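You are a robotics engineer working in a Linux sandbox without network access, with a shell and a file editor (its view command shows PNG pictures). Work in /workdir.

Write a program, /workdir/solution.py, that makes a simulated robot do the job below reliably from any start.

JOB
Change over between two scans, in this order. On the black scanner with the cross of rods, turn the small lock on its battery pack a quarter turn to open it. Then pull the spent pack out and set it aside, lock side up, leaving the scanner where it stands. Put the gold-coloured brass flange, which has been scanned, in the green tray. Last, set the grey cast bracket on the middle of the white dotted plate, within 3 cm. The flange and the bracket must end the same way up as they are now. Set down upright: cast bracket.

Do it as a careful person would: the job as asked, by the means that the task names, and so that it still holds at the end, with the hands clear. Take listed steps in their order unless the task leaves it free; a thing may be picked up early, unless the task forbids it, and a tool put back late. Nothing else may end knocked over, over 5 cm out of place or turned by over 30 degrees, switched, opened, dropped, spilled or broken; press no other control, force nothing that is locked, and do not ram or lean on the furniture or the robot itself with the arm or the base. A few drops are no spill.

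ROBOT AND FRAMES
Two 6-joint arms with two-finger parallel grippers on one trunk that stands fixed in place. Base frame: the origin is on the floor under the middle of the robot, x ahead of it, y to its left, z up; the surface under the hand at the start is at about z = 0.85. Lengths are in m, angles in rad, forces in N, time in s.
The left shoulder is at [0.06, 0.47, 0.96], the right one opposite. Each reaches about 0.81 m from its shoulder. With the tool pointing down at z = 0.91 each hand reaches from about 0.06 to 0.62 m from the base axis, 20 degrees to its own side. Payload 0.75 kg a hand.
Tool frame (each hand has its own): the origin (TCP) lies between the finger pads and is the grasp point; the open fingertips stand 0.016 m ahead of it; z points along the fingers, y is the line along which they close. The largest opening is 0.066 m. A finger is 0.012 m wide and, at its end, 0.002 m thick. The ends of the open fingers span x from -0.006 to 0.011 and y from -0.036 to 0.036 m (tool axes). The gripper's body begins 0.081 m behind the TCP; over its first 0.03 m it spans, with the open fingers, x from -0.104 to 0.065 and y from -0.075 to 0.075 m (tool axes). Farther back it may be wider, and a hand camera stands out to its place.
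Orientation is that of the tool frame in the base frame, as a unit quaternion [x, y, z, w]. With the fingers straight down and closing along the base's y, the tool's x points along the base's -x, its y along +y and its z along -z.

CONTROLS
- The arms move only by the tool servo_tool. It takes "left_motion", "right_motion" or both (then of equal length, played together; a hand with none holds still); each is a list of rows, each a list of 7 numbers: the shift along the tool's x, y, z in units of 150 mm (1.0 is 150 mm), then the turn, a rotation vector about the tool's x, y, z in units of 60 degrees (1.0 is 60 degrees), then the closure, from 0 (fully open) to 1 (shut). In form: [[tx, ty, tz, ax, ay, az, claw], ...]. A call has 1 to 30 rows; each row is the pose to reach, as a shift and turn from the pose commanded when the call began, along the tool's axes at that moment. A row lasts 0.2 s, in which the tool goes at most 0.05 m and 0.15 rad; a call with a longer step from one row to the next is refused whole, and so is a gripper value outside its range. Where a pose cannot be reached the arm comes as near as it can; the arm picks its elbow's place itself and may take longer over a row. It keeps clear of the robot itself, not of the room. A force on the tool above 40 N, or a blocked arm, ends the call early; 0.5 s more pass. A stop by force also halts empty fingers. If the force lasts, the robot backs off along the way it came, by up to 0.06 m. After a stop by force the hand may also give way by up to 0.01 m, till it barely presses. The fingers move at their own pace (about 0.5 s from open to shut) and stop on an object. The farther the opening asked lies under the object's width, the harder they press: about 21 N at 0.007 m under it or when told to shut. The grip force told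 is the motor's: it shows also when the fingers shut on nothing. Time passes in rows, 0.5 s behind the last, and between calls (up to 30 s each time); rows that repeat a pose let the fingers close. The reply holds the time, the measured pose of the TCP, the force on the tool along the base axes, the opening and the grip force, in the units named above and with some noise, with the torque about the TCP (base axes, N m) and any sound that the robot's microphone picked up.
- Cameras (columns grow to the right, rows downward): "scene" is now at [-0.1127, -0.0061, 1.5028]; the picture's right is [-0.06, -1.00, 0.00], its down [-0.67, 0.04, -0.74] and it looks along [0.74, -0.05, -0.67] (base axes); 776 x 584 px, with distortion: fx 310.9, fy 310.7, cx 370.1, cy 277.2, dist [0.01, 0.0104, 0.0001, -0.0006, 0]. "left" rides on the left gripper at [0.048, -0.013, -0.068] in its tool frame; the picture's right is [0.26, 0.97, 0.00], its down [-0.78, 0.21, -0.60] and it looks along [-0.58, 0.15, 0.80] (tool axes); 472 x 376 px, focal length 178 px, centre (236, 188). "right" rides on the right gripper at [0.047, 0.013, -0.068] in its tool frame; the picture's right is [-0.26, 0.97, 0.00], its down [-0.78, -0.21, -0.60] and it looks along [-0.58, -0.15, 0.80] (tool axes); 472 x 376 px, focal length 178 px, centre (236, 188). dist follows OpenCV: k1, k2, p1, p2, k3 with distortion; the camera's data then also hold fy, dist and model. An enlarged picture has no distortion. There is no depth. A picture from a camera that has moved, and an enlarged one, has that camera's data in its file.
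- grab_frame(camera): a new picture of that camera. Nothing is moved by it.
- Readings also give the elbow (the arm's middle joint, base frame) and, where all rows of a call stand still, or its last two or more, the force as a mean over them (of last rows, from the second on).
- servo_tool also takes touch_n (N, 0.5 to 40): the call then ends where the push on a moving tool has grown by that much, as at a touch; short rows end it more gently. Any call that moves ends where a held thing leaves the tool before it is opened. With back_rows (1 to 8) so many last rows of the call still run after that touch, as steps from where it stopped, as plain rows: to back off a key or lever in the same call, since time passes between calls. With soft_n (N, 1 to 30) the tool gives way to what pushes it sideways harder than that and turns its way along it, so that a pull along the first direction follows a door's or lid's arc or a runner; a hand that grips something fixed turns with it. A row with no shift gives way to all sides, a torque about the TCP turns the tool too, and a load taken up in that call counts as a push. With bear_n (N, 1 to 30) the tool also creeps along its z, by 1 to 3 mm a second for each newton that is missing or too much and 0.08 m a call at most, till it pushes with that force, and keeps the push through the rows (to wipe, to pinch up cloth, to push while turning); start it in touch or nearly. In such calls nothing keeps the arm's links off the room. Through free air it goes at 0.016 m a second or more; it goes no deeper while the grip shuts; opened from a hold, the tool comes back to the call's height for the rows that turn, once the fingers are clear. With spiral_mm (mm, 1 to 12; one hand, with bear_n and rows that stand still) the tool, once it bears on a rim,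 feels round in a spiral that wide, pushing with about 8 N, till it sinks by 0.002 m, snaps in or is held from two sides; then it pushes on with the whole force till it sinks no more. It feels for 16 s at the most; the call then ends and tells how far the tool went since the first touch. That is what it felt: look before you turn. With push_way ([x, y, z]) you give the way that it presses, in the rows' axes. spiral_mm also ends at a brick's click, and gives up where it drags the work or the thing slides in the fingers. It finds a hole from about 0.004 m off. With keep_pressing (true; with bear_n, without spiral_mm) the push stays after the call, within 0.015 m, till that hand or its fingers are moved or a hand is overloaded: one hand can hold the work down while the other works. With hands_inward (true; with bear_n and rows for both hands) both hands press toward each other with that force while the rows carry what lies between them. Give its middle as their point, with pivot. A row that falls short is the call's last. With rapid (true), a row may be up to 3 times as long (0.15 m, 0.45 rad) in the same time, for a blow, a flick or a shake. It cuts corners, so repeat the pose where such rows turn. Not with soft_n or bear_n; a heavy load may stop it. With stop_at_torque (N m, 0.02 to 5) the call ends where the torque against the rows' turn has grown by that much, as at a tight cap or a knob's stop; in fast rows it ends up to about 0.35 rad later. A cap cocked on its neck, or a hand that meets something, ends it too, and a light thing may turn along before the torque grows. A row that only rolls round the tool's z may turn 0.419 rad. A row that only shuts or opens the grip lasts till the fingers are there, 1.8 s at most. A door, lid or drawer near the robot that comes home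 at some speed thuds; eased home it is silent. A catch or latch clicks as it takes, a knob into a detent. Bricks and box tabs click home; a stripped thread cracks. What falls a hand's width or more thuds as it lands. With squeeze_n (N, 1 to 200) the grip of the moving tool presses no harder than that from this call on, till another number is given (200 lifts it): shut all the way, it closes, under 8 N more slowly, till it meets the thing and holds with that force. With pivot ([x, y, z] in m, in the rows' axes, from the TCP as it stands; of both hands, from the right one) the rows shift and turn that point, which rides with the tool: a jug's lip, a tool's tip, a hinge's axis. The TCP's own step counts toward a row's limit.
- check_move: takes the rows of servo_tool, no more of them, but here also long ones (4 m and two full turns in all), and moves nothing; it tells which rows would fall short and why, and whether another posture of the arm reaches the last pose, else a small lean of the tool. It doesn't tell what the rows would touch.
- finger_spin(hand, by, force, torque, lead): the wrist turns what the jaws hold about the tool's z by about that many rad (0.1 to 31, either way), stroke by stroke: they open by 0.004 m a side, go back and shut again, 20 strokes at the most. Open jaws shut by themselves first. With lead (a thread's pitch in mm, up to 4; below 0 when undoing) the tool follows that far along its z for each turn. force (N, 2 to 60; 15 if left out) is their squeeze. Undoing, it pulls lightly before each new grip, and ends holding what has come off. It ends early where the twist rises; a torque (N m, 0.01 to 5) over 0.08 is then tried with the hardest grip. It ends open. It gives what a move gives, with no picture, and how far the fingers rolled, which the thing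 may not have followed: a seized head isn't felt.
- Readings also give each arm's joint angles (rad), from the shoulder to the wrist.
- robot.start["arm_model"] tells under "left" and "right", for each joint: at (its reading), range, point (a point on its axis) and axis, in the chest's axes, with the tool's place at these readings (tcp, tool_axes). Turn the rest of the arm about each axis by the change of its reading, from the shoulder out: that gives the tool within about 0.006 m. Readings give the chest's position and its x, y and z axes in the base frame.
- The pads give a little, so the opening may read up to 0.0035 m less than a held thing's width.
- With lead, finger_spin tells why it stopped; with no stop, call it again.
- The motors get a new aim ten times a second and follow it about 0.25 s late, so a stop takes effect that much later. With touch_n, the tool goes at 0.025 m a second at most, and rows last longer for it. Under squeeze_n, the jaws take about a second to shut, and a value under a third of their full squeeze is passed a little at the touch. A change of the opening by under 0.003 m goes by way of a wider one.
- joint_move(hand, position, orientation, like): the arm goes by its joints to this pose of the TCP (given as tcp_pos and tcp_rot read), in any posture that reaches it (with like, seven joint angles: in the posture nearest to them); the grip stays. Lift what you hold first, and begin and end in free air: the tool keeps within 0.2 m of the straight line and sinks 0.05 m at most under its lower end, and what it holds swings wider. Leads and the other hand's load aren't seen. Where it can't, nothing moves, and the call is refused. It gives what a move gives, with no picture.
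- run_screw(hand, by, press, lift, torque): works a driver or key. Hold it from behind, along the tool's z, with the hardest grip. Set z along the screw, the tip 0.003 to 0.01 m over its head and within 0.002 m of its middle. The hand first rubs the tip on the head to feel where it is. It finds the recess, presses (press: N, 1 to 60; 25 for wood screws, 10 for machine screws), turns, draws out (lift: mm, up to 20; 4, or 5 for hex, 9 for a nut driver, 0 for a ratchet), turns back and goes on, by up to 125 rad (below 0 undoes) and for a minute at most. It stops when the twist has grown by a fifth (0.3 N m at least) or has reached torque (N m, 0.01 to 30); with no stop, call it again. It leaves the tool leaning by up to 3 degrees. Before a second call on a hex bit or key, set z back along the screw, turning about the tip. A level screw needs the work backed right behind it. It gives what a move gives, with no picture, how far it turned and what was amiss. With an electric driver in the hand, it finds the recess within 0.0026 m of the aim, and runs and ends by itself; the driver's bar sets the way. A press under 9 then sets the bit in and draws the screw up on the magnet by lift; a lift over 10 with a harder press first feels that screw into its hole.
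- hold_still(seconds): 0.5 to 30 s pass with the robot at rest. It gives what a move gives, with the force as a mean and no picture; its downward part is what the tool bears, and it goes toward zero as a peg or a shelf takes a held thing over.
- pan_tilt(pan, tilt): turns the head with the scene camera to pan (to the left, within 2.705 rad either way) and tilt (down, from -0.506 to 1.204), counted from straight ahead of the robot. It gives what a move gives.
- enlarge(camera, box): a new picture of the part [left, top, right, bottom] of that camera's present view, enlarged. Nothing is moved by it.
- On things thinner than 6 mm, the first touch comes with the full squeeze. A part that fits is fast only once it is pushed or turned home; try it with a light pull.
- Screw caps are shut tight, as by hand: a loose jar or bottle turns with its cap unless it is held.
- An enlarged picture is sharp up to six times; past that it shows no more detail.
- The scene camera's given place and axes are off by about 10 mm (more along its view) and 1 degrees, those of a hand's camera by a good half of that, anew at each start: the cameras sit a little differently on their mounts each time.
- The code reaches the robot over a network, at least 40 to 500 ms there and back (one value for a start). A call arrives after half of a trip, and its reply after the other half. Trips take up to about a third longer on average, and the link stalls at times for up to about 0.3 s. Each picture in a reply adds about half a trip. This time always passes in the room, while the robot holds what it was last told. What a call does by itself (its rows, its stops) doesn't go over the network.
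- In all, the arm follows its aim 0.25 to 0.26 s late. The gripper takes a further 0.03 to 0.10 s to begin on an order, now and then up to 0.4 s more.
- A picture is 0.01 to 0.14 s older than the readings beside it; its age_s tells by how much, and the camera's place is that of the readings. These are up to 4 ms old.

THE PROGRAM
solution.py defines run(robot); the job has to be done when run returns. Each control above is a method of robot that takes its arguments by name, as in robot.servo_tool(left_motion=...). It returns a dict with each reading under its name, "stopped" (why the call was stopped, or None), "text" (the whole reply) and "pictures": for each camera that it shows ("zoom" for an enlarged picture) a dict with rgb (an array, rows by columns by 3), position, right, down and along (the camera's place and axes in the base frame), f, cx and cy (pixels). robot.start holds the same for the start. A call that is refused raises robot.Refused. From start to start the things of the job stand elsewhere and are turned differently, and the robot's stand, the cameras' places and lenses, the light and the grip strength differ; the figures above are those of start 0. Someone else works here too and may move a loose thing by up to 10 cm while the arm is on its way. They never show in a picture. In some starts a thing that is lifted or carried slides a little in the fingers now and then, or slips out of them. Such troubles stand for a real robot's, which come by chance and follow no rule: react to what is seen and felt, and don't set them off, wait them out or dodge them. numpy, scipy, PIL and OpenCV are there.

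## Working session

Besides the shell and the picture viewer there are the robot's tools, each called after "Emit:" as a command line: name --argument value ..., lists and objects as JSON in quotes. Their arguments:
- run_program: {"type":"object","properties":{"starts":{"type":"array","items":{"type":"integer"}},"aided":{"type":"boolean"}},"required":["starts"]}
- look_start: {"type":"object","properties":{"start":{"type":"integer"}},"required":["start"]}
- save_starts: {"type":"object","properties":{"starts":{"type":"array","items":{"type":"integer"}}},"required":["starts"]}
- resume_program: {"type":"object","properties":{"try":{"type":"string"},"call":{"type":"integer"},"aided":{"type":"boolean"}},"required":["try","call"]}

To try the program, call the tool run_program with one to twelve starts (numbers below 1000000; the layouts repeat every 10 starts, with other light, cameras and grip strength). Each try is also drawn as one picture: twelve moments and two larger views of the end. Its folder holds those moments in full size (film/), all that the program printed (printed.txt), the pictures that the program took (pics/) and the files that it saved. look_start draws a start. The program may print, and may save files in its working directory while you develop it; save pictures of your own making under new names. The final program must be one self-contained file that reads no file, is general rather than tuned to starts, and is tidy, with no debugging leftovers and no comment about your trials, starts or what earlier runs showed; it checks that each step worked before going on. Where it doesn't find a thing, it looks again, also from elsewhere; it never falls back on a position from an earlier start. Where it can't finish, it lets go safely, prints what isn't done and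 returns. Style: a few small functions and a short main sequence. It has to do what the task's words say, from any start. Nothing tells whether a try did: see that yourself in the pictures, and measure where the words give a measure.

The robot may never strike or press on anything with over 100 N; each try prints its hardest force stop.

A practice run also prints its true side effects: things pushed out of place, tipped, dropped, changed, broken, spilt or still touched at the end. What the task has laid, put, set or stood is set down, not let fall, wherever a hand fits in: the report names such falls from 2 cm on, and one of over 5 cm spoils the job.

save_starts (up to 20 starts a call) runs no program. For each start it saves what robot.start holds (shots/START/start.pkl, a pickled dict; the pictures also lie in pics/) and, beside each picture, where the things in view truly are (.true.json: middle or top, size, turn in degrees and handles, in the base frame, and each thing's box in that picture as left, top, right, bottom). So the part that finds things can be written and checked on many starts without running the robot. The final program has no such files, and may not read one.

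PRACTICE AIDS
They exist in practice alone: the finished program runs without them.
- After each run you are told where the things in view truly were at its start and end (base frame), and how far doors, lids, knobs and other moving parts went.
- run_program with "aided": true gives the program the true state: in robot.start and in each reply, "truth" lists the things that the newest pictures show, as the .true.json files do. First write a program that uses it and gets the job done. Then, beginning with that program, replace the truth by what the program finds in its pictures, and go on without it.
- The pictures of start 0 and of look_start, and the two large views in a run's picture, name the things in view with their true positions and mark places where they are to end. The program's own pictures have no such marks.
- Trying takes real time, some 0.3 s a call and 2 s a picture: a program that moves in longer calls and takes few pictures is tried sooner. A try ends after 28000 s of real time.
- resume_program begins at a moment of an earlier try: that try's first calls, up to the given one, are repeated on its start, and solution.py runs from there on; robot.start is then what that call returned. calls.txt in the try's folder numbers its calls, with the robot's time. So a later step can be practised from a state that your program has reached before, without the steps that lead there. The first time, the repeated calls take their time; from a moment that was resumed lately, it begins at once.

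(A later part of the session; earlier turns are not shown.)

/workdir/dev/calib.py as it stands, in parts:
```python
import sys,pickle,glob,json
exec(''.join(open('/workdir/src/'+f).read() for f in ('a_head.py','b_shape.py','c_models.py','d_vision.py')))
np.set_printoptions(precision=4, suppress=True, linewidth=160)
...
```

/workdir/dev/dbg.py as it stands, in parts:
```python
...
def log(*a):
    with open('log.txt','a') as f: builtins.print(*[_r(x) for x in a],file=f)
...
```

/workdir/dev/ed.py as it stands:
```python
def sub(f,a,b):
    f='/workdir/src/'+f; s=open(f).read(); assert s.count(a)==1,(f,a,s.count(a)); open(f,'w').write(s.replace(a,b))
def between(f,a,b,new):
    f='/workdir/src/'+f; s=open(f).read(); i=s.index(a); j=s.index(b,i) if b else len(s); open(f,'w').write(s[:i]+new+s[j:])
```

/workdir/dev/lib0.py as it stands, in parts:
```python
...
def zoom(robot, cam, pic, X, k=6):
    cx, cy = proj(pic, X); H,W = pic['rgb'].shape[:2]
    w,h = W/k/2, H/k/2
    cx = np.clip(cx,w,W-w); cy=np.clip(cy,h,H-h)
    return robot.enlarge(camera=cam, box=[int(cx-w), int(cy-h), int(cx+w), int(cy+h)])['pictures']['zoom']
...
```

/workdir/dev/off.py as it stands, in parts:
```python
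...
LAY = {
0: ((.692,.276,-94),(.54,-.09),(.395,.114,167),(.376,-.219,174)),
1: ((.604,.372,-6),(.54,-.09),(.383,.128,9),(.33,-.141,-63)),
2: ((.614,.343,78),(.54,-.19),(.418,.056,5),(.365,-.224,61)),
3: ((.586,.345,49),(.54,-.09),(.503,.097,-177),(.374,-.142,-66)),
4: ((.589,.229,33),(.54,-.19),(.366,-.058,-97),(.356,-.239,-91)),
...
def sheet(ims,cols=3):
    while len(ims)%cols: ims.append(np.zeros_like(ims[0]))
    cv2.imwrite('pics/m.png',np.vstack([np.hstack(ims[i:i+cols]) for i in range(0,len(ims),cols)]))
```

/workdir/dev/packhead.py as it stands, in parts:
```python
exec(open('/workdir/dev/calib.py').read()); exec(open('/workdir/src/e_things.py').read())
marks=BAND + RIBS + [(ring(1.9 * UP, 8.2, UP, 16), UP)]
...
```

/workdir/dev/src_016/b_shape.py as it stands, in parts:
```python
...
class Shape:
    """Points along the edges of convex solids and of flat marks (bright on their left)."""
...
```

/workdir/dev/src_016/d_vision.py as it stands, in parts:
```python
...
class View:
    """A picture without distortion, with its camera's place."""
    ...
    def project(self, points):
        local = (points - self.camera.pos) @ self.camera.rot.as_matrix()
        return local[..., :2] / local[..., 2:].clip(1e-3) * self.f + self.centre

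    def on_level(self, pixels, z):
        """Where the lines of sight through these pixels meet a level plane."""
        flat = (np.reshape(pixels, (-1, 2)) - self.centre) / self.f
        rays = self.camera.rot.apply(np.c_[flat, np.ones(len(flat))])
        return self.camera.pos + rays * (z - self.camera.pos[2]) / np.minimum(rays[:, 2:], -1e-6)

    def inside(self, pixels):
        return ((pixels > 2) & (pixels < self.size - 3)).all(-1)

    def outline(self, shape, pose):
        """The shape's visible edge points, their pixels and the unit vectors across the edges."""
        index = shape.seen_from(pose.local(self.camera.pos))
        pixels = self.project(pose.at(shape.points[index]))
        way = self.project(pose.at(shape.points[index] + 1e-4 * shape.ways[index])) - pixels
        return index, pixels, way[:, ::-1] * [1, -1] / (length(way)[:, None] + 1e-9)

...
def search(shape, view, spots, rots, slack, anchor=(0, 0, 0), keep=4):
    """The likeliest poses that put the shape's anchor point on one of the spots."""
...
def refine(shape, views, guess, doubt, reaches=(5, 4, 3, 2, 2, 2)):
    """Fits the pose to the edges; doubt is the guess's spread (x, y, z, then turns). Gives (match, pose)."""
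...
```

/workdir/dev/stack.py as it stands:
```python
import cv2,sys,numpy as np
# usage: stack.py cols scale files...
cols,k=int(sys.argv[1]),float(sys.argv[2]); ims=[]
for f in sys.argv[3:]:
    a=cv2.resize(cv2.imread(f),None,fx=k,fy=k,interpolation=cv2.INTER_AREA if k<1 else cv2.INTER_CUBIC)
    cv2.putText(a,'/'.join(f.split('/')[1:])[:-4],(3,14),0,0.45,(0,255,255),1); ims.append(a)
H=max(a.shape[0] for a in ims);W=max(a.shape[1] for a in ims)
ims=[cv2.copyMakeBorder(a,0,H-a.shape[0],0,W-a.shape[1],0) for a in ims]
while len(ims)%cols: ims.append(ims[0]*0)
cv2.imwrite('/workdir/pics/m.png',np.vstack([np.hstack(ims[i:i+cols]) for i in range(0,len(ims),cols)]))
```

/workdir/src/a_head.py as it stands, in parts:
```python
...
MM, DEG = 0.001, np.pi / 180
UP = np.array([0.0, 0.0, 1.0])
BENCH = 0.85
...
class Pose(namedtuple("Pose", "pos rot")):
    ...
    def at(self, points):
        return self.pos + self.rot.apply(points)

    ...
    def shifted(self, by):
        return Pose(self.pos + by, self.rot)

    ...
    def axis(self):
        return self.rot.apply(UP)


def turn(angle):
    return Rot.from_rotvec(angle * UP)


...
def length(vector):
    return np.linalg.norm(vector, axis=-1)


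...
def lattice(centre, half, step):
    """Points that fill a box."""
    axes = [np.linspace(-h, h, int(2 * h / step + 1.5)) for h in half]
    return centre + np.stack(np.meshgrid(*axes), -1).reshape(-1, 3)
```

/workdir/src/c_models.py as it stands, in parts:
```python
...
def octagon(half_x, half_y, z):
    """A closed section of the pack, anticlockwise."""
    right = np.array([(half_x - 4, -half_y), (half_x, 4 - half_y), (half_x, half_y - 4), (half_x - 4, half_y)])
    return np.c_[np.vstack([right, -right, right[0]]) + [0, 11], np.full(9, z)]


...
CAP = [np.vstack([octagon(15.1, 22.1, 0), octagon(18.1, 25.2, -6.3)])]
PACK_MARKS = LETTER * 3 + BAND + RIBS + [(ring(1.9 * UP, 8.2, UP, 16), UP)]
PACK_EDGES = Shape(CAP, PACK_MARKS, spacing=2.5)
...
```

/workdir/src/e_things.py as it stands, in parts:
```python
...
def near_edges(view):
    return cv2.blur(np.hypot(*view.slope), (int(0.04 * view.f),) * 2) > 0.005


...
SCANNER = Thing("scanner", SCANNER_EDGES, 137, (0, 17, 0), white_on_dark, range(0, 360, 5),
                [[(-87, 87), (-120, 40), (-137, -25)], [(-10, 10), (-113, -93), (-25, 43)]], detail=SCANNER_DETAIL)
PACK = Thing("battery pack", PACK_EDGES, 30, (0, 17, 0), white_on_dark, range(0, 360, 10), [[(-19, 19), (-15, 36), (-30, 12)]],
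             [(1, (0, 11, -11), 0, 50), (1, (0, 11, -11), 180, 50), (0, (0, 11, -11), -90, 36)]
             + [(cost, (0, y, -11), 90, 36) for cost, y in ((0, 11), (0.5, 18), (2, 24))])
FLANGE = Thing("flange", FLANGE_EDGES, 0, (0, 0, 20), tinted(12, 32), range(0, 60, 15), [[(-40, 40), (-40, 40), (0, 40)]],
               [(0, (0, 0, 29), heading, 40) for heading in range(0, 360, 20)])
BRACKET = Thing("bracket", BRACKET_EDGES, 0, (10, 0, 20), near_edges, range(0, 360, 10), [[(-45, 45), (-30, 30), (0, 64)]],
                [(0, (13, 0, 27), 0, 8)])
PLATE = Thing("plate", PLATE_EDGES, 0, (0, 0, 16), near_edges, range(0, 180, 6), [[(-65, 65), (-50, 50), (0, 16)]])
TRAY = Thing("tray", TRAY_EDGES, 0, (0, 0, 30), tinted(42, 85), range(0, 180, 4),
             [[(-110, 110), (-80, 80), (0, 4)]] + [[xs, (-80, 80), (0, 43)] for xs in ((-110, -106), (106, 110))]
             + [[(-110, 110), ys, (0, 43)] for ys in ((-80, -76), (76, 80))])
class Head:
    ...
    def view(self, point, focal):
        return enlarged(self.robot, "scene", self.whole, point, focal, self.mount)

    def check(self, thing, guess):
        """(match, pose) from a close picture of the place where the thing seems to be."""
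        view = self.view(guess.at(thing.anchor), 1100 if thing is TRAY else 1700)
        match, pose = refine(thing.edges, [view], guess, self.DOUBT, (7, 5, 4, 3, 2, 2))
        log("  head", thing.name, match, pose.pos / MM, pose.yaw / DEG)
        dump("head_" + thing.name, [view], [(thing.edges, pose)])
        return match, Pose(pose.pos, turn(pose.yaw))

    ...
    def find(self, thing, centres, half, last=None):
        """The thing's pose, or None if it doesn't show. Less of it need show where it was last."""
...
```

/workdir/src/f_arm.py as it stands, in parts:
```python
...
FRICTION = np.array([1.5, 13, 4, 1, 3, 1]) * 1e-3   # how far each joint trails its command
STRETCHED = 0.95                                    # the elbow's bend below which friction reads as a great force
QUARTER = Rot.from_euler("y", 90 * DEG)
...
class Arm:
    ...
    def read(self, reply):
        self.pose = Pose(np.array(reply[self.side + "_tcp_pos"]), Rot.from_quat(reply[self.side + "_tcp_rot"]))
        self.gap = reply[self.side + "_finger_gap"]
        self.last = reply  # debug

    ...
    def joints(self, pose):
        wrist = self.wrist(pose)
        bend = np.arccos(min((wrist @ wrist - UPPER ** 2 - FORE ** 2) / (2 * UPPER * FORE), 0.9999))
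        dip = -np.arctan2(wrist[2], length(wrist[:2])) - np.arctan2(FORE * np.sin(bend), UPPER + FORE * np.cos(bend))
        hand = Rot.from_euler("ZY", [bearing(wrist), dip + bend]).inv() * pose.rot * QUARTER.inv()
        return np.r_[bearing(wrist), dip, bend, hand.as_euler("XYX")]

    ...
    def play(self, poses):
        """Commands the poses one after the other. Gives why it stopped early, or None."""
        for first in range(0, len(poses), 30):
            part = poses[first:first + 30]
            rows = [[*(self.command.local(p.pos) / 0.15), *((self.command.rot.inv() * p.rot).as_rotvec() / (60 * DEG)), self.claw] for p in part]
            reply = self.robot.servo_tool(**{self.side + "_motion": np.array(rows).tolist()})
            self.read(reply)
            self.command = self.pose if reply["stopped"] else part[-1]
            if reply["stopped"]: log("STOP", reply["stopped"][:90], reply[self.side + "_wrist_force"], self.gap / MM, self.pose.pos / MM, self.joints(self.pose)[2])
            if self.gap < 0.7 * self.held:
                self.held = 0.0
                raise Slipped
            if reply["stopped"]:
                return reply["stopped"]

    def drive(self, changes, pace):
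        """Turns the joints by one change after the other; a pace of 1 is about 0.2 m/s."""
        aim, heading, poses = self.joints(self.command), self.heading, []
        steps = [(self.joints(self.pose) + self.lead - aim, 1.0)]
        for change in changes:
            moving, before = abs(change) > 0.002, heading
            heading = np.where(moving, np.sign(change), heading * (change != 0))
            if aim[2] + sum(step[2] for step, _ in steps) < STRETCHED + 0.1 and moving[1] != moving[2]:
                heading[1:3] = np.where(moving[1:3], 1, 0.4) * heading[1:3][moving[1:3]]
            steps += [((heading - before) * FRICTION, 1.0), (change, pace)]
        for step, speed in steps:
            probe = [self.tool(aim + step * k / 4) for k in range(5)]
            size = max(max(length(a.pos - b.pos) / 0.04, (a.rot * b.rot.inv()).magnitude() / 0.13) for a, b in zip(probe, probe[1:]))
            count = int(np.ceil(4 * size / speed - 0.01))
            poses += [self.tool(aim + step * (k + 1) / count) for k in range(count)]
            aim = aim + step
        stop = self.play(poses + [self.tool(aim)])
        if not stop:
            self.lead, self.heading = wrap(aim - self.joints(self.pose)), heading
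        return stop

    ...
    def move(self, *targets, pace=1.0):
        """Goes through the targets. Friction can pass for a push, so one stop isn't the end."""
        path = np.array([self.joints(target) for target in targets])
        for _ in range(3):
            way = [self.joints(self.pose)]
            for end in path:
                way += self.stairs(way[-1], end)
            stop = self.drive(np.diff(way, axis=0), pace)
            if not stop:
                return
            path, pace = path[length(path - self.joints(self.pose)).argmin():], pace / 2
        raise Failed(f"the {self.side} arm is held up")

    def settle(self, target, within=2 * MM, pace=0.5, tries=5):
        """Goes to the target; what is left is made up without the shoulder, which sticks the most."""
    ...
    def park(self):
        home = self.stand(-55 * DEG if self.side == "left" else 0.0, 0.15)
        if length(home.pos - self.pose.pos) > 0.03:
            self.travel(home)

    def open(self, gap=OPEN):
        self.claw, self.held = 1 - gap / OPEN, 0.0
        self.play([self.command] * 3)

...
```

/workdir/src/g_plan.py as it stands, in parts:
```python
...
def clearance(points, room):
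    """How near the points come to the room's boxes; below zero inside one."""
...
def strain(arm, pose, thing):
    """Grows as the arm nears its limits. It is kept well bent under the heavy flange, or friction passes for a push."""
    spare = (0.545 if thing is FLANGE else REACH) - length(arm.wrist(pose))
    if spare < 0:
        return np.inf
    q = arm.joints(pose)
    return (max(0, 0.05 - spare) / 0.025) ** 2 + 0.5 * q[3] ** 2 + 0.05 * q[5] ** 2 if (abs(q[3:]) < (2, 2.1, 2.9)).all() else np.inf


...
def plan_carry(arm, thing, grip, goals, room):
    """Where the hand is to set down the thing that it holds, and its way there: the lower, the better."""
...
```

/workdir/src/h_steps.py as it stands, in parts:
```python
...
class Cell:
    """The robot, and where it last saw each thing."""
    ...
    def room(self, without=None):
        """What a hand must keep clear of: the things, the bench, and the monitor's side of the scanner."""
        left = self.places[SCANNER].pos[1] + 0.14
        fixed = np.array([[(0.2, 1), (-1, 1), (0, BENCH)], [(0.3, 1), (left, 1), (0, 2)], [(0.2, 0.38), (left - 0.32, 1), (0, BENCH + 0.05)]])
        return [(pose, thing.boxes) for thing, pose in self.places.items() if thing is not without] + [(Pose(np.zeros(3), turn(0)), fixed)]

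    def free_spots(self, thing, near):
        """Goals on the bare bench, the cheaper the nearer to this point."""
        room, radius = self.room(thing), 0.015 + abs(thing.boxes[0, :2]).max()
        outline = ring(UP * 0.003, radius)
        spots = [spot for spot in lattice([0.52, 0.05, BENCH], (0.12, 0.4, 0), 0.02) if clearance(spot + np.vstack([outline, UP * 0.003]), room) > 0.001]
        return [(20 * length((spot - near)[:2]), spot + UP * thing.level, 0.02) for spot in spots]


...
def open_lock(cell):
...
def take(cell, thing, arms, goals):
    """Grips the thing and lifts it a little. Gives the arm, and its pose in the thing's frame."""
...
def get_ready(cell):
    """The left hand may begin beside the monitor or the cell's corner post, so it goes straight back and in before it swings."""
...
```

```bash
cd /workdir; python3 - <<'E'
exec(open('dev/ed.py').read())
between('f_arm.py','''            self.command = self.pose if reply["stopped"]''','    def drive','''            short = "out of reach" in reply["text"] or length(part[-1].pos - self.pose.pos) > 0.07
            stop = reply["stopped"] or short
            self.command = self.pose if stop else part[-1]
            if stop: log("STOP", str(stop)[:90], reply[self.side + "_wrist_force"], self.gap / MM, self.pose.pos / MM, self.joints(self.pose)[2])
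            if self.gap < 0.7 * self.held:
                self.held = 0.0
                raise Slipped
            if stop:
                return stop

''')
sub('f_arm.py','Gives why it stopped early, or None.','Tells whether it ended early.')
sub('f_arm.py','''        path = np.array([self.joints(target) for target in targets])
''','''        path = np.array([self.joints(target) for target in targets]).clip(-LIMITS, LIMITS)
''')
sub('f_arm.py','''STRETCHED = 0.95 ''','''LIMITS = np.array([3, 3, 3, 2.9, 2.08, 2.98])       # how far each joint is turned at most
STRETCHED = 0.95 ''')
sub('g_plan.py','(abs(q[3:]) < (2, 2.1, 2.9)).all()','(abs(q) < LIMITS - 0.1).all()')
sub('e_things.py','''        log("  head", thing.name''','''        if thing in (SCANNER, PLATE, TRAY):  # standing on the bench tells their distance better than their size does
            anchor = pose.at(thing.anchor)
            pose = pose.shifted(view.on_level(anchor, BENCH + thing.level + thing.anchor[2]) - anchor)
        log("  head", thing.name''')
between('d_vision.py','    def on_level','    def inside','''    def on_level(self, point, z):
        """Where the line of sight through the point meets a level plane."""
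        sight = point - self.camera.pos
        return point + sight * (z - point[2]) / sight[2]

''')
between('h_steps.py','        room, radius = self.room(thing)','        return [(20 * length','''        room, radius = self.room(thing), 0.015 + abs(thing.boxes[0, :2]).max()
        body = lattice(UP * 0.014, (radius, radius, 0.008), 0.011)
        body = body[length(body[:, :2]) < radius + 0.003]
        spots = [spot for spot in lattice([0.52, 0.05, BENCH], (0.12, 0.4, 0), 0.02) if clearance(spot + body, room) > 0.001]
''')
E
grep -n on_level src/*; python3 dev/t1.py 2>&1 | grep -E '^---|put' | cut -c1-150 | paste - - - - | cut -c1-200
cat > dev/test_drop.py <<'E'

def run(robot):
    cell = Cell(robot); get_ready(cell)
    for thing in (TRAY, PLATE, FLANGE, BRACKET): cell.find(thing)
    open_lock(cell)
    seat = cell.places[SCANNER].pos
    goals=lambda: [goal for goal in cell.free_spots(PACK, seat) if length((goal[1] - seat)[:2]) > 0.12]
    arm, grip = take(cell, PACK, [cell.left], goals)
    put, way = plan_carry(arm, PACK, grip, goals(), cell.room(PACK))
    arm.settle(way[0], within=6 * MM, tries=1)
    d={1:0.0,2:0.012,3:0.025,4:0.04,5:0.06,8:0.12,9:0.02,0:0.05}[int(np.argmin([length(seat[:2]-np.array(p)) for p in [(.692,.276),(.604,.372),(.614,.343),(.586,.345),(.589,.229),(.617,.201),(.669,.354),(.712,.226),(.576,.33),(.622,.292)]]))]
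    u=(way[-1].pos-way[0].pos); u/=length(u)
    if d: arm.move(way[0].shifted(u*d),pace=0.6)
    robot.hold_still(seconds=0.5)
    arm.open(); arm.park()
    r=robot.enlarge(camera='scene',box=[int(v) for v in (*(cell.head.whole.project(seat-0.07*UP)-[90,68]),*(cell.head.whole.project(seat-0.07*UP)+[90,68]))])
    print(d,[t for t in r.get('truth',[]) if 'batt' in t['name']])
E
dev/mk.sh dev/test_drop.py
```

```text
src/d_vision.py:22:    def on_level(self, point, z):
src/e_things.py:72:            pose = pose.shifted(view.on_level(anchor, BENCH + thing.level + thing.anchor[2]) - anchor)
--- 0	    put 0 0 [500. 270. 880.] clear 26 d 592 rise 195 t 2.7	    put 0 0 [420.6  91.7 854. ] clear 12 d 532 rise 60 t 3.3	    put 0 0 [540. -90. 866.] clear 44 d 550 rise 20 t 3.6
--- 1	    put 0 0 [460. 370. 880.] clear 25 d 547 rise 135 t 1.9	    put 0 0 [355.9 107.5 854. ] clear 13 d 539 rise 60 t 2.3	    put 0 0 [540. -90. 866.] clear 44 d 550 rise 20 t 2.4
--- 2	    put 0 0 [500. 290. 880.] clear 30 d 551 rise 135 t 1.1	    put 0 0 [388.1  53.4 854. ] clear 18 d 520 rise 60 t 1.7	    put 0 0 [ 540. -190.  866.] clear 47 d 528 rise 20 t 1.9
--- 3	    put 0 0 [460. 370. 880.] clear 25 d 554 rise 135 t 2.4	    put 0 0 [458.9  78.7 854. ] clear 7 d 539 rise 60 t 2.8	    put 0 0 [540. -90. 866.] clear 44 d 550 rise 20 t 3.1
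--- 4	    put 0 0 [460. 250. 880.] clear 21 d 566 rise 135 t 2.6	    put 0 0 [366. -58. 854.] clear 29 d 516 rise 60 t 3.0	    put 0 0 [ 540. -190.  866.] clear 47 d 538 rise 50 t 3.1
--- 5	    put 0 0 [500. 170. 880.] clear 22 d 571 rise 135 t 1.3	    put 0 0 [366.2 -23.7 854. ] clear 31 d 505 rise 60 t 1.9	    put 0 0 [ 540. -190.  866.] clear 47 d 528 rise 20 t 2.1
--- 6	    put 0 0 [560. 290. 880.] clear 35 d 557 rise 135 t 1.4	    put 0 0 [440. -10. 850.] clear 42 d 510 rise 34 t 1.7	    put 0 0 [586.1 102.1 854. ] clear 19 d 523 rise 60 t 2.6
    put 0 0 [ 590. -140.  866.] clear 43 d 551 rise 20 t 3.0	--- 7	    put 0 0 [600. 170. 880.] clear 22 d 574 rise 135 t 0.8	    put 0 0 [516.1 -58.3 854. ] clear 20 d 516 rise 60 t 1.5
    put 0 0 [ 540. -290.  866.] clear 47 d 487 rise 20 t 1.7	--- 8	    put 0 0 [440. 350. 880.] clear 23 d 550 rise 135 t 2.3	    put 0 0 [544.3 -23.4 854. ] clear 15 d 539 rise 60 t 2.7
    put 0 0 [ 540. -190.  866.] clear 47 d 528 rise 20 t 2.9	--- 9	    put 0 0 [500. 330. 880.] clear 22 d 560 rise 135 t 1.2	    put 0 0 [390.5 102.4 854. ] clear 7 d 545 rise 70 t 1.5
    put 0 0 [540. -90. 866.] clear 44 d 550 rise 20 t 1.7			
```

Emit:
run_program --starts '[71,72,73,74,55,68,79,70]' --aided true

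```text
start 71: the program ran to its end; ended at 170 s after 86 calls; force stops 0; side effects: none; picture: runs/026_start71/film.png
truly, at the start (base frame, m): scanner battery lock middle [0.604, 0.372, 0.992], turned to 0.0 degrees (shut 0.0, open 90.0); laser scanner middle [0.6, 0.332, 0.939], turned -6.0 degrees; brass flange middle [0.54, -0.09, 0.886], turned 0.0 degrees; pass tray top [0.383, 0.128, 0.854], turned 9.0 degrees; cast bracket middle [0.33, -0.141, 0.882], turned -63.0 degrees; calibration plate middle [0.54, -0.09, 0.858], turned 0.0 degrees; upright monitor middle [0.54, 0.661, 1.185], turned 0.0 degrees; parts tray middle [0.383, 0.128, 0.872], turned 9.0 degrees
truly, at the end (base frame, m): scanner battery lock middle [0.604, 0.372, 0.991], turned to 90.0 degrees (shut 0.0, open 90.0); laser scanner middle [0.6, 0.333, 0.939], turned -5.0 degrees; brass flange middle [0.54, -0.09, 0.886], turned 0.0 degrees; pass tray top [0.383, 0.128, 0.854], turned 9.0 degrees; cast bracket middle [0.33, -0.141, 0.882], turned -63.0 degrees; calibration plate middle [0.54, -0.09, 0.858], turned 0.0 degrees; parts tray middle [0.383, 0.128, 0.872], turned 9.0 degrees
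truly, parts that move: scanner battery lock turns from 0 (shut) to 90 (open) degrees: 0 at the start, 0 to 90 on the way, 90 at the end; mode dial turns from -55 (shut) to 55 (open) degrees: -55 at the start, -55 to -55 on the way, -55 at the end; light button slides from 0 (shut) to 3 (open) mm: -0 at the start, -0 to -0 on the way, -0 at the end; scan button slides from 0 (shut) to 3 (open) mm: -0 at the start, -0 to -0 on the way, -0 at the end; clear button slides from 0 (shut) to 3 (open) mm: -0 at the start, -0 to -0 on the way, -0 at the end; print button slides from 0 (shut) to 3 (open) mm: -0 at the start, -0 to -0 on the way, -0 at the end
0.0 [{'name': 'scanner battery lock', 'centre': [0.604, 0.372, 0.991], 'handles': [[0.604, 0.372, 0.993]], 'moves': 'turns', 'axis': [0.0, 0.0, 1.0], 'pivot': [0.604, 0.372, 0.986], 'now': 90.0, 'shut_open': [0.0, 90.0]}]

start 72: the program ran to its end; ended at 189 s after 84 calls; force stops 0; side effects: none; picture: runs/026_start72/film.png
truly, at the start (base frame, m): scanner battery lock middle [0.614, 0.343, 0.992], turned to 0.0 degrees (shut 0.0, open 90.0); laser scanner middle [0.653, 0.334, 0.939], turned 78.0 degrees; brass flange middle [0.54, -0.19, 0.886], turned 0.0 degrees; pass tray top [0.418, 0.056, 0.854], turned 5.0 degrees; cast bracket middle [0.365, -0.224, 0.882], turned 61.0 degrees; calibration plate middle [0.54, -0.19, 0.858], turned 0.0 degrees; upright monitor middle [0.54, 0.561, 1.185], turned 0.0 degrees; parts tray middle [0.418, 0.056, 0.872], turned 5.0 degrees
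truly, at the end (base frame, m): scanner battery lock middle [0.612, 0.341, 0.994], turned to 90.0 degrees (shut 0.0, open 90.0); laser scanner middle [0.652, 0.338, 0.939], turned 82.0 degrees; brass flange middle [0.54, -0.19, 0.886], turned 0.0 degrees; pass tray top [0.418, 0.056, 0.854], turned 5.0 degrees; cast bracket middle [0.365, -0.224, 0.882], turned 61.0 degrees; calibration plate middle [0.54, -0.19, 0.858], turned 0.0 degrees; upright monitor middle [0.54, 0.561, 1.185], turned 0.0 degrees
truly, parts that move: scanner battery lock turns from 0 (shut) to 90 (open) degrees: 0 at the start, 0 to 90 on the way, 90 at the end; scan button slides from 0 (shut) to 3 (open) mm: -0 at the start, -0 to -0 on the way, -0 at the end; clear button slides from 0 (shut) to 3 (open) mm: -0 at the start, -0 to -0 on the way, -0 at the end
0.012 [{'name': 'scanner battery lock', 'centre': [0.612, 0.341, 0.994], 'handles': [[0.612, 0.342, 0.996]], 'moves': 'turns', 'axis': [0.03, 0.2, 0.98], 'pivot': [0.612, 0.34, 0.989], 'now': 90.0, 'shut_open': [0.0, 90.0]}]

start 73: the program ran to its end; ended at 164 s after 82 calls; force stops 0; side effects: scanner/cap tipped; picture: runs/026_start73/film.png
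truly, at the start (base frame, m): scanner battery lock middle [0.586, 0.345, 0.992], turned to 0.0 degrees (shut 0.0, open 90.0); laser scanner middle [0.616, 0.32, 0.939], turned 49.0 degrees; brass flange middle [0.54, -0.09, 0.886], turned 0.0 degrees; pass tray top [0.503, 0.097, 0.854], turned -177.0 degrees; cast bracket middle [0.374, -0.142, 0.882], turned -66.0 degrees; calibration plate middle [0.54, -0.09, 0.858], turned 0.0 degrees; upright monitor middle [0.54, 0.662, 1.185], turned -1.0 degrees; scan button middle [0.622, -0.6, 0.904], slid to -0.0 (shut 0.0, open 0.003); clear button middle [0.622, -0.645, 0.904], slid to -0.0 (shut 0.0, open 0.003)
truly, at the end (base frame, m): scanner battery lock middle [0.51, 0.206, 0.868], turned to 87.6 degrees (shut 0.0, open 90.0); laser scanner middle [0.617, 0.325, 0.939], turned 56.0 degrees; brass flange middle [0.54, -0.09, 0.886], turned 0.0 degrees; pass tray top [0.5, 0.078, 0.854], turned -173.0 degrees; cast bracket middle [0.374, -0.142, 0.882], turned -66.0 degrees; calibration plate middle [0.54, -0.09, 0.858], turned 0.0 degrees
truly, parts that move: scanner battery lock turns from 0 (shut) to 90 (open) degrees: 0 at the start, 0 to 87.8 on the way, 87.6 at the end; scan button slides from 0 (shut) to 3 (open) mm: -0 at the start, -0 to -0 on the way, -0 at the end; clear button slides from 0 (shut) to 3 (open) mm: -0 at the start, -0 to -0 on the way, -0 at the end; mode dial turns from -55 (shut) to 55 (open) degrees: -55 at the start, -55 to -55 on the way, -55 at the end; print button slides from 0 (shut) to 3 (open) mm: -0 at the start, -0 to -0 on the way, -0 at the end; light button slides from 0 (shut) to 3 (open) mm: -0 at the start, -0 to -0 on the way, -0 at the end
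0.025 [{'name': 'scanner battery lock', 'centre': [0.51, 0.206, 0.868], 'handles': [[0.51, 0.204, 0.868]], 'moves': 'turns', 'axis': [-0.29, -0.96, 0.0], 'pivot': [0.512, 0.211, 0.868], 'now': 87.6, 'shut_open': [0.0, 90.0]}]

start 74: the program ran to its end; ended at 146 s after 81 calls; force stops 0; side effects: scanner/cap tipped; picture: runs/026_start74/film.png
truly, at the start (base frame, m): scanner battery lock middle [0.589, 0.229, 0.992], turned to 0.0 degrees (shut 0.0, open 90.0); laser scanner middle [0.611, 0.196, 0.939], turned 33.0 degrees; brass flange middle [0.54, -0.19, 0.886], turned 0.0 degrees; pass tray top [0.366, -0.058, 0.854], turned -97.0 degrees; cast bracket middle [0.356, -0.239, 0.882], turned -91.0 degrees; calibration plate middle [0.54, -0.19, 0.858], turned 0.0 degrees; parts tray middle [0.366, -0.058, 0.872], turned -97.0 degrees; upright monitor middle [0.54, 0.561, 1.185], turned 0.0 degrees
truly, at the end (base frame, m): scanner battery lock middle [0.522, 0.167, 0.868], turned to 90.0 degrees (shut 0.0, open 90.0); laser scanner middle [0.612, 0.198, 0.939], turned 36.0 degrees; brass flange middle [0.54, -0.19, 0.886], turned 0.0 degrees; pass tray top [0.366, -0.058, 0.854], turned -97.0 degrees; cast bracket middle [0.356, -0.239, 0.882], turned -91.0 degrees; calibration plate middle [0.54, -0.19, 0.858], turned 0.0 degrees; upright monitor middle [0.54, 0.561, 1.185], turned 0.0 degrees
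truly, parts that move: scanner battery lock turns from 0 (shut) to 90 (open) degrees: 0 at the start, 0 to 90 on the way, 90 at the end; scan button slides from 0 (shut) to 3 (open) mm: -0 at the start, -0 to -0 on the way, -0 at the end; clear button slides from 0 (shut) to 3 (open) mm: -0 at the start, -0 to -0 on the way, -0 at the end
0.04 [{'name': 'scanner battery lock', 'centre': [0.522, 0.167, 0.868], 'handles': [[0.523, 0.165, 0.868]], 'moves': 'turns', 'axis': [0.81, -0.58, 0.0], 'pivot': [0.518, 0.17, 0.868], 'now': 90.0, 'shut_open': [0.0, 90.0]}]

start 55: the program ran to its end; ended at 161 s after 85 calls; force stops 0; side effects: none; picture: runs/026_start55/film.png
truly, at the start (base frame, m): scanner battery lock middle [0.617, 0.201, 0.992], turned to 0.0 degrees (shut 0.0, open 90.0); laser scanner middle [0.656, 0.209, 0.939], turned 102.0 degrees; brass flange middle [0.54, -0.19, 0.886], turned 0.0 degrees; pass tray top [0.375, 0.005, 0.854], turned -107.0 degrees; cast bracket middle [0.333, -0.206, 0.882], turned 116.0 degrees; calibration plate middle [0.54, -0.19, 0.858], turned 0.0 degrees; upright monitor middle [0.54, 0.561, 1.185], turned 0.0 degrees; parts tray middle [0.375, 0.005, 0.872], turned -107.0 degrees
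truly, at the end (base frame, m): scanner battery lock middle [0.558, 0.194, 0.885], turned to 90.0 degrees (shut 0.0, open 90.0); laser scanner middle [0.656, 0.209, 0.939], turned 102.0 degrees; brass flange middle [0.54, -0.19, 0.886], turned 0.0 degrees; pass tray top [0.375, 0.005, 0.854], turned -107.0 degrees; cast bracket middle [0.333, -0.206, 0.882], turned 116.0 degrees; calibration plate middle [0.54, -0.19, 0.858], turned 0.0 degrees; upright monitor middle [0.54, 0.561, 1.185], turned 0.0 degrees
truly, parts that move: scanner battery lock turns from 0 (shut) to 90 (open) degrees: 0 at the start, 0 to 90 on the way, 90 at the end; clear button slides from 0 (shut) to 3 (open) mm: -0 at the start, -0 to -0 on the way, -0 at the end; scan button slides from 0 (shut) to 3 (open) mm: -0 at the start, -0 to -0 on the way, -0 at the end
0.06 [{'name': 'scanner battery lock', 'centre': [0.558, 0.194, 0.885], 'handles': [[0.558, 0.194, 0.887]], 'moves': 'turns', 'axis': [0.0, 0.0, 1.0], 'pivot': [0.558, 0.194, 0.88], 'now': 90.0, 'shut_open': [0.0, 90.0]}]

start 68: the program ran to its end; ended at 175 s after 75 calls; force stops 0; side effects: none; picture: runs/026_start68/film.png
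truly, at the start (base frame, m): scanner battery lock middle [0.576, 0.33, 0.992], turned to 0.0 degrees (shut 0.0, open 90.0); laser scanner middle [0.603, 0.3, 0.939], turned 43.0 degrees; brass flange middle [0.54, -0.19, 0.886], turned 0.0 degrees; pass tray top [0.564, 0.017, 0.854], turned -116.0 degrees; cast bracket middle [0.33, -0.32, 0.882], turned 12.0 degrees; calibration plate middle [0.54, -0.19, 0.858], turned 0.0 degrees; upright monitor middle [0.54, 0.561, 1.185], turned 0.0 degrees; parts tray middle [0.564, 0.017, 0.872], turned -116.0 degrees
truly, at the end (base frame, m): scanner battery lock middle [0.458, 0.34, 0.885], turned to 89.6 degrees (shut 0.0, open 90.0); laser scanner middle [0.605, 0.304, 0.939], turned 48.0 degrees; brass flange middle [0.54, -0.19, 0.886], turned 0.0 degrees; pass tray top [0.564, 0.017, 0.854], turned -116.0 degrees; cast bracket middle [0.33, -0.32, 0.882], turned 12.0 degrees; calibration plate middle [0.54, -0.19, 0.858], turned 0.0 degrees; battery pack middle [0.45, 0.347, 0.865], turned 47.0 degrees
truly, parts that move: scanner battery lock turns from 0 (shut) to 90 (open) degrees: 0 at the start, 0 to 89.6 on the way, 89.6 at the end; scan button slides from 0 (shut) to 3 (open) mm: -0 at the start, -0 to -0 on the way, -0 at the end; clear button slides from 0 (shut) to 3 (open) mm: -0 at the start, -0 to -0 on the way, -0 at the end
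0.12 [{'name': 'scanner battery lock', 'centre': [0.458, 0.34, 0.885], 'handles': [[0.458, 0.34, 0.887]], 'moves': 'turns', 'axis': [0.0, 0.0, 1.0], 'pivot': [0.458, 0.34, 0.88], 'now': 89.6, 'shut_open': [0.0, 90.0]}, {'name': 'battery pack', 'centre': [0.45, 0.347, 0.865], 'size': [0.036, 0.05, 0.03], 'yaw': 47.0, 'tilt': 0, 'foot_top_z': [0.85, 0.88]}]

start 79: the program ran to its end; ended at 158 s after 89 calls; force stops 0; side effects: none; picture: runs/026_start79/film.png
truly, at the start (base frame, m): scanner battery lock middle [0.622, 0.292, 0.992], turned to 0.0 degrees (shut 0.0, open 90.0); laser scanner middle [0.661, 0.284, 0.939], turned 79.0 degrees; brass flange middle [0.54, -0.09, 0.886], turned 0.0 degrees; pass tray top [0.414, 0.144, 0.854], turned 41.0 degrees; cast bracket middle [0.425, -0.195, 0.882], turned -2.0 degrees; calibration plate middle [0.54, -0.09, 0.858], turned 0.0 degrees; upright monitor middle [0.54, 0.661, 1.185], turned 0.0 degrees; parts tray middle [0.414, 0.144, 0.872], turned 41.0 degrees
truly, at the end (base frame, m): scanner battery lock middle [0.621, 0.294, 0.993], turned to 89.7 degrees (shut 0.0, open 90.0); laser scanner middle [0.663, 0.287, 0.939], turned 81.0 degrees; brass flange middle [0.54, -0.09, 0.886], turned 0.0 degrees; pass tray top [0.414, 0.144, 0.854], turned 41.0 degrees; cast bracket middle [0.425, -0.195, 0.882], turned -2.0 degrees; calibration plate middle [0.54, -0.09, 0.858], turned 0.0 degrees; parts tray middle [0.414, 0.144, 0.872], turned 41.0 degrees
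truly, parts that move: scanner battery lock turns from 0 (shut) to 90 (open) degrees: 0 at the start, 0 to 90 on the way, 89.7 at the end; mode dial turns from -55 (shut) to 55 (open) degrees: -55 at the start, -55 to -55 on the way, -55 at the end; scan button slides from 0 (shut) to 3 (open) mm: -0 at the start, -0 to -0 on the way, -0 at the end; clear button slides from 0 (shut) to 3 (open) mm: -0 at the start, -0 to -0 on the way, -0 at the end; print button slides from 0 (shut) to 3 (open) mm: -0 at the start, -0 to -0 on the way, -0 at the end; light button slides from 0 (shut) to 3 (open) mm: -0 at the start, -0 to -0 on the way, -0 at the end
0.02 [{'name': 'scanner battery lock', 'centre': [0.621, 0.294, 0.993], 'handles': [[0.622, 0.294, 0.995]], 'moves': 'turns', 'axis': [0.21, -0.04, 0.98], 'pivot': [0.62, 0.294, 0.988], 'now': 89.7, 'shut_open': [0.0, 90.0]}]

start 70: the program ran to its end; ended at 178 s after 88 calls; force stops 0; side effects: scanner/cap tipped; picture: runs/026_start70/film.png
truly, at the start (base frame, m): scanner battery lock middle [0.692, 0.276, 0.992], turned to 0.0 degrees (shut 0.0, open 90.0); laser scanner middle [0.652, 0.279, 0.939], turned -94.0 degrees; brass flange middle [0.54, -0.09, 0.886], turned 0.0 degrees; pass tray top [0.395, 0.114, 0.854], turned 167.0 degrees; cast bracket middle [0.376, -0.219, 0.882], turned 174.0 degrees; calibration plate middle [0.54, -0.09, 0.858], turned 0.0 degrees; upright monitor middle [0.54, 0.661, 1.185], turned 0.0 degrees; parts tray middle [0.395, 0.114, 0.872], turned 167.0 degrees
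truly, at the end (base frame, m): scanner battery lock middle [0.667, 0.603, 0.868], turned to 90.0 degrees (shut 0.0, open 90.0); laser scanner middle [0.653, 0.278, 0.939], turned -93.0 degrees; brass flange middle [0.54, -0.09, 0.886], turned 0.0 degrees; pass tray top [0.395, 0.114, 0.854], turned 167.0 degrees; cast bracket middle [0.376, -0.219, 0.882], turned 174.0 degrees; calibration plate middle [0.54, -0.09, 0.858], turned 0.0 degrees; parts tray middle [0.395, 0.114, 0.872], turned 167.0 degrees
truly, parts that move: scanner battery lock turns from 0 (shut) to 90 (open) degrees: 0 at the start, 0 to 90 on the way, 90 at the end; scan button slides from 0 (shut) to 3 (open) mm: -0 at the start, -0 to -0 on the way, -0 at the end; clear button slides from 0 (shut) to 3 (open) mm: -0 at the start, -0 to -0 on the way, -0 at the end; print button slides from 0 (shut) to 3 (open) mm: -0 at the start, -0 to -0 on the way, -0 at the end; mode dial turns from -55 (shut) to 55 (open) degrees: -55 at the start, -55 to -55 on the way, -55 at the end; light button slides from 0 (shut) to 3 (open) mm: -0 at the start, -0 to -0 on the way, -0 at the end
0.05 [{'name': 'scanner battery lock', 'centre': [0.667, 0.603, 0.868], 'handles': [[0.669, 0.604, 0.868]], 'moves': 'turns', 'axis': [0.82, 0.58, 0.0], 'pivot': [0.663, 0.6, 0.868], 'now': 90.0, 'shut_open': [0.0, 90.0]}]
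```

```bash
cd /workdir; python3 - <<'E'
import glob,re,numpy as np
exec(open('dev/off.py').read())
for d in sorted(glob.glob('runs/0[12]*')):
    try: L=open(d+'/log.txt').read().split('\n')
    except: continue
    n=int(d.split('start')[1])%10; s,p,t,b=LAY[n]; out=[]
    for name,ref in (('scanner',s),('flange',p),('bracket',b)):
        for l in L:
            m=re.match(r'  hand %s (0\.\d+) \[ *(\S+) +(\S+)'%name,l)
            if m and float(m.group(1))>0.5:
                e=np.hypot(float(m.group(2))-ref[0]*1000,float(m.group(3))-ref[1]*1000)
                if e>15: out.append((name,round(e)))
                break
    if out: print(d,out)
E
python3 dev/stack.py 3 0.62 $(for s in 72 79 73 74 55 70; do ls runs/026_start$s/pics/*zoom.png | tail -1; done)
```

```text
(no output)
```

View /workdir/pics/m.png

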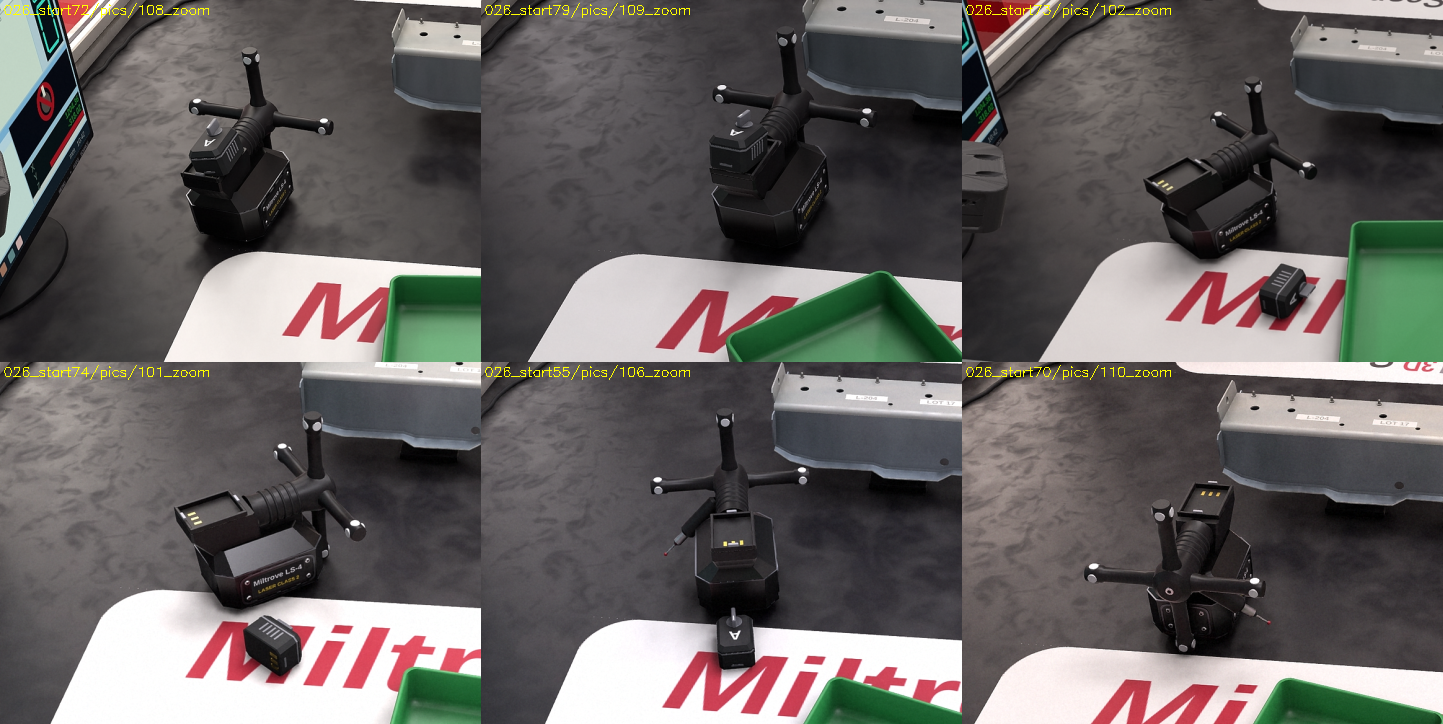

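```bash
cd /workdir; cat dev/packhead.py | head -40; cat > dev/fallen.py <<'E'
exec(open('dev/off.py').read())
import json,sys
def load(f,scale=1.0):
    j=json.load(open(f[:-4]+'.json')); rgb=cv2.imread(f)[:,:,::-1]
    j=dict(j); 
    if scale!=1: rgb=cv2.resize(rgb,None,fx=scale,fy=scale,interpolation=cv2.INTER_AREA)
    return View(dict(rgb=np.ascontiguousarray(rgb),f=j['f']*scale,cx=j['cx']*scale,cy=j['cy']*scale,position=j['position'],right=j['right'],down=j['down'],along=j['along']))
E
python3 -c "
import json,glob
f=sorted(glob.glob('runs/026_start73/pics/*zoom.json'))[-1]; print(json.load(open(f)))"; ls runs/026_start73/pics | tail -4; ls runs/024_start79/pics | tail -36 | grep png | tr '\n' ' '
```

```text
exec(open('/workdir/dev/calib.py').read()); exec(open('/workdir/src/e_things.py').read())
marks=BAND + RIBS + [(ring(1.9 * UP, 8.2, UP, 16), UP)]
cap=[np.vstack([octagon(15.1, 22.1, 0), octagon(18.1, 25.2, -6.3)])]
SH={'full':PACK_EDGES,'cap':Shape(cap,LETTER*2+marks,2.5),'cap4':Shape(cap,LETTER*4+marks,2.5)}
ims=[]
for run,first,T in (('015_start3',140,(.46,.372,.88,96)),('016_start41',100,(.609,.376,.985,-8)),('016_start46',95,(.561,.306,.889,71))):
    seen=set()
    for f in sorted(glob.glob('runs/%s/pics/*_zoom.png'%run)):
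        n=int(f.split('/')[-1][:3]); j=json.load(open(f.replace('png','json')))
        if n<first or j['position'][2]<1.4 or round(j['f'],-2) in seen: continue
        v=View(loadpic(f)); T0=np.array(T[:3]); px=v.project(T0)
        if not (v.inside(px-30) and v.inside(px+30)): continue
        seen.add(round(j['f'],-2))
        for name,S in SH.items():
            spots=lattice(T0+[0.03,-0.04,0.005],(.2,.2,0),3.5*MM); spots=spots[v.inside(v.project(spots))]
            u,w=v.project(spots).round().astype(int).T; spots=spots[ndimage.binary_dilation(white_on_dark(v))[w,u]]
            gs=search(S,v,spots,PACK.yaws,3,PACK.anchor,keep=6)
            fits=sorted([refine(S,[v],g,Head.DOUBT) for g in gs],key=lambda f:-f[0])
            print(run,n,round(v.f),name,' | '.join('%.2f %dmm %d°'%(m,length(p.pos-T0)/MM,wrap(p.yaw-T[3]*DEG)/DEG) for m,p in fits))
            if name=='cap': ims.append(draw(v,[(S,fits[0][1])],2,(px,80)))
sheet(ims,5)
{'position': [-0.111, 0.0097, 1.5065], 'right': [0.1003, -0.995, 0.0], 'down': [-0.6403, -0.0645, -0.7654], 'along': [0.7616, 0.0767, -0.6435], 'f': 1331.2, 'cx': 768.0, 'cy': 318.2, 'age_s': 0.055}
089_zoom.json
089_zoom.png
102_zoom.json
102_zoom.png
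150_zoom.png 151_zoom.png 152_zoom.png 153_zoom.png 154_zoom.png 155_zoom.png 158_scene.png 159_zoom.png 160_zoom.png 161_zoom.png 162_zoom.png 163_zoom.png 166_scene.png 167_zoom.png 168_zoom.png 169_zoom.png 170_zoom.png 171_zoom.png 
```

```bash
cd /workdir; cat >> dev/fallen.py <<'E'
def draw(v,items,centre,half=70,k=2):
    a=(255*(v.rgb[:,:,::-1]/255.)**0.7).astype(np.uint8); x0,y0=(centre-half).astype(int).clip(0); a=cv2.resize(a[y0:y0+2*half,x0:x0+2*half],None,fx=k,fy=k)
    a=cv2.copyMakeBorder(a,0,2*half*k-a.shape[0],0,2*half*k-a.shape[1],0)
    for sh,p in items:
        for u in v.outline(sh,p)[1]: cv2.circle(a,tuple(((u-[x0,y0]+0.5)*k*16).astype(int).tolist()),10,(0,0,255),-1,cv2.LINE_AA,4)
    return a
TIPS=[Rot.from_rotvec(turn(k * 60 * DEG).apply([17 * DEG, 0, 0])) for k in range(6)]
SIDES=[Rot.from_euler("y", side * 90 * DEG) for side in (1, -1)]
E
cat > dev/f1.py <<'E'
exec(open('dev/fallen.py').read())
BODY=[np.vstack([CAP[0],octagon(18.1,25.2,-30)])]
SH={'cap':PACK_EDGES,'body':Shape(BODY,PACK_MARKS,2.5)}
T={72:(.612,.34,.989),79:(.62,.294,.988),73:(.512,.211,.868),74:(.518,.17,.868),55:(.558,.194,.88),68:(.458,.34,.88),70:(.6,.3,.88)}
ims=[]; anchor=np.array([0,11,-15])*MM
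D=[10 * MM, 10 * MM, 8 * MM, 6*DEG, 6*DEG, 4 * DEG]
for s,t in T.items():
    f=sorted(glob.glob('runs/026_start%d/pics/*zoom.png'%s))[-1]; hi=load(f); lo=load(f,850/hi.f); t=np.array(t)
    for name,S in SH.items():
      for rests,tag in (([turn(0)],'up'),(SIDES,'side')):
        t0=time.time()
        spots=lattice(np.r_[t[:2]+[0.02,-0.03],t[2]-0.015 if t[2]>0.875 else 0.866],(.25,.25,0),3.5*MM); spots=spots[lo.inside(lo.project(spots))]
        u,w=lo.project(spots).round().astype(int).T; spots=spots[near_edges(lo)[w,u]]
        gs=search(S,lo,spots,[y*r for y in PACK.yaws for r in rests],3,anchor,keep=6)
        fits=sorted([refine(S,[lo],g,D) for g in gs],key=lambda f:-f[0])[:3]
        fine=[refine(S,[hi],p,D,(7,5,4,3,2,2)) for m,p in fits]
        print(s,name,tag,len(spots),'%.1fs'%(time.time()-t0),' | '.join('%.2f>%.2f %dmm z%.2f'%(m0,m,length(p.pos-t)/MM,p.axis[2]) for (m0,_),(m,p) in zip(fits,fine)))
        if name=='body' and (tag=='side')==(s in (73,74)): ims.append(draw(hi,[(S,max(fine,key=lambda f:f[0])[1])],hi.project(t)))
sheet(ims,4)
E
python3 dev/f1.py
```

```text
72 cap up 13488 3.7s 0.63>0.77 22mm z0.98 | 0.63>0.77 24mm z0.98 | 0.52>0.60 40mm z0.98
72 cap side 13488 6.2s 0.54>0.49 241mm z-0.08 | 0.54>0.50 223mm z-0.08 | 0.44>0.46 117mm z-0.00
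72 body up 13488 3.7s 0.62>0.73 19mm z0.98 | 0.62>0.73 19mm z0.98 | 0.51>0.58 38mm z0.98
72 body side 13488 7.4s 0.44>0.44 44mm z-0.08 | 0.44>0.44 30mm z-0.08 | 0.39>0.36 37mm z-0.08
79 cap up 11446 3.0s 0.56>0.74 28mm z0.98 | 0.44>0.49 29mm z0.99 | 0.41>0.63 29mm z0.98
79 cap side 11446 4.8s 0.38>0.38 139mm z-0.10 | 0.38>0.38 128mm z-0.10 | 0.37>0.37 131mm z0.10
79 body up 11446 3.0s 0.51>0.69 29mm z0.98 | 0.51>0.69 29mm z0.98 | 0.40>0.68 29mm z0.98
79 body side 11446 5.5s 0.35>0.33 22mm z0.08 | 0.33>0.32 21mm z0.08 | 0.33>0.32 24mm z0.07
73 cap up 8538 2.0s 0.39>0.37 45mm z0.99 | 0.39>0.35 88mm z0.93 | 0.39>0.36 26mm z0.99
73 cap side 8538 3.6s 0.64>0.71 34mm z-0.00 | 0.56>0.60 53mm z-0.01 | 0.34>0.30 97mm z-0.11
73 body up 8538 2.1s 0.39>0.35 91mm z0.96 | 0.39>0.31 46mm z1.00 | 0.37>0.31 41mm z0.99
73 body side 8538 3.8s 0.66>0.70 25mm z0.02 | 0.59>0.61 44mm z0.02 | 0.51>0.50 41mm z-0.16
74 cap up 9637 2.4s 0.39>0.37 63mm z0.99 | 0.38>0.34 83mm z1.00 | 0.37>0.39 94mm z0.97
74 cap side 9637 4.3s 0.65>0.74 17mm z-0.03 | 0.65>0.73 24mm z-0.03 | 0.44>0.55 89mm z-0.14
74 body up 9637 2.4s 0.35>0.30 32mm z0.99 | 0.35>0.39 96mm z0.96 | 0.34>0.32 83mm z1.00
74 body side 9637 3.6s 0.75>0.78 22mm z0.01 | 0.75>0.78 15mm z0.01 | 0.74>0.78 14mm z0.00
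55 cap up 10483 1.9s 0.72>0.82 25mm z1.00 | 0.70>0.82 25mm z1.00 | 0.52>0.57 42mm z1.00
55 cap side 10483 3.1s 0.42>0.44 154mm z0.03 | 0.42>0.44 174mm z0.03 | 0.40>0.41 183mm z0.03
55 body up 10483 2.4s 0.72>0.80 21mm z1.00 | 0.70>0.80 21mm z1.00 | 0.65>0.80 21mm z1.00
55 body side 10483 4.2s 0.48>0.50 186mm z-0.33 | 0.47>0.51 183mm z-0.33 | 0.38>0.39 183mm z-0.10
68 cap up 9808 2.5s 0.65>0.72 8mm z1.00 | 0.51>0.53 27mm z1.00 | 0.45>0.41 17mm z0.99
68 cap side 9808 4.1s 0.39>0.46 163mm z0.05 | 0.39>0.46 144mm z0.06 | 0.38>0.37 126mm z0.13
68 body up 9808 2.6s 0.64>0.69 9mm z1.00 | 0.64>0.69 9mm z1.00 | 0.52>0.53 26mm z1.00
68 body side 9808 4.7s 0.48>0.41 19mm z0.10 | 0.48>0.41 33mm z0.10 | 0.38>0.35 270mm z0.08
70 cap up 11776 2.5s 0.35>0.37 229mm z0.99 | 0.35>0.42 41mm z0.98 | 0.33>0.39 42mm z0.99
70 cap side 11776 4.6s 0.49>0.48 269mm z-0.06 | 0.48>0.48 267mm z-0.06 | 0.48>0.44 214mm z0.02
70 body up 11776 2.7s 0.40>0.37 68mm z0.99 | 0.37>0.35 205mm z0.99 | 0.37>0.35 75mm z0.99
70 body side 11776 4.5s 0.44>0.47 277mm z-0.17 | 0.44>0.47 278mm z-0.17 | 0.39>0.42 204mm z-0.06
```

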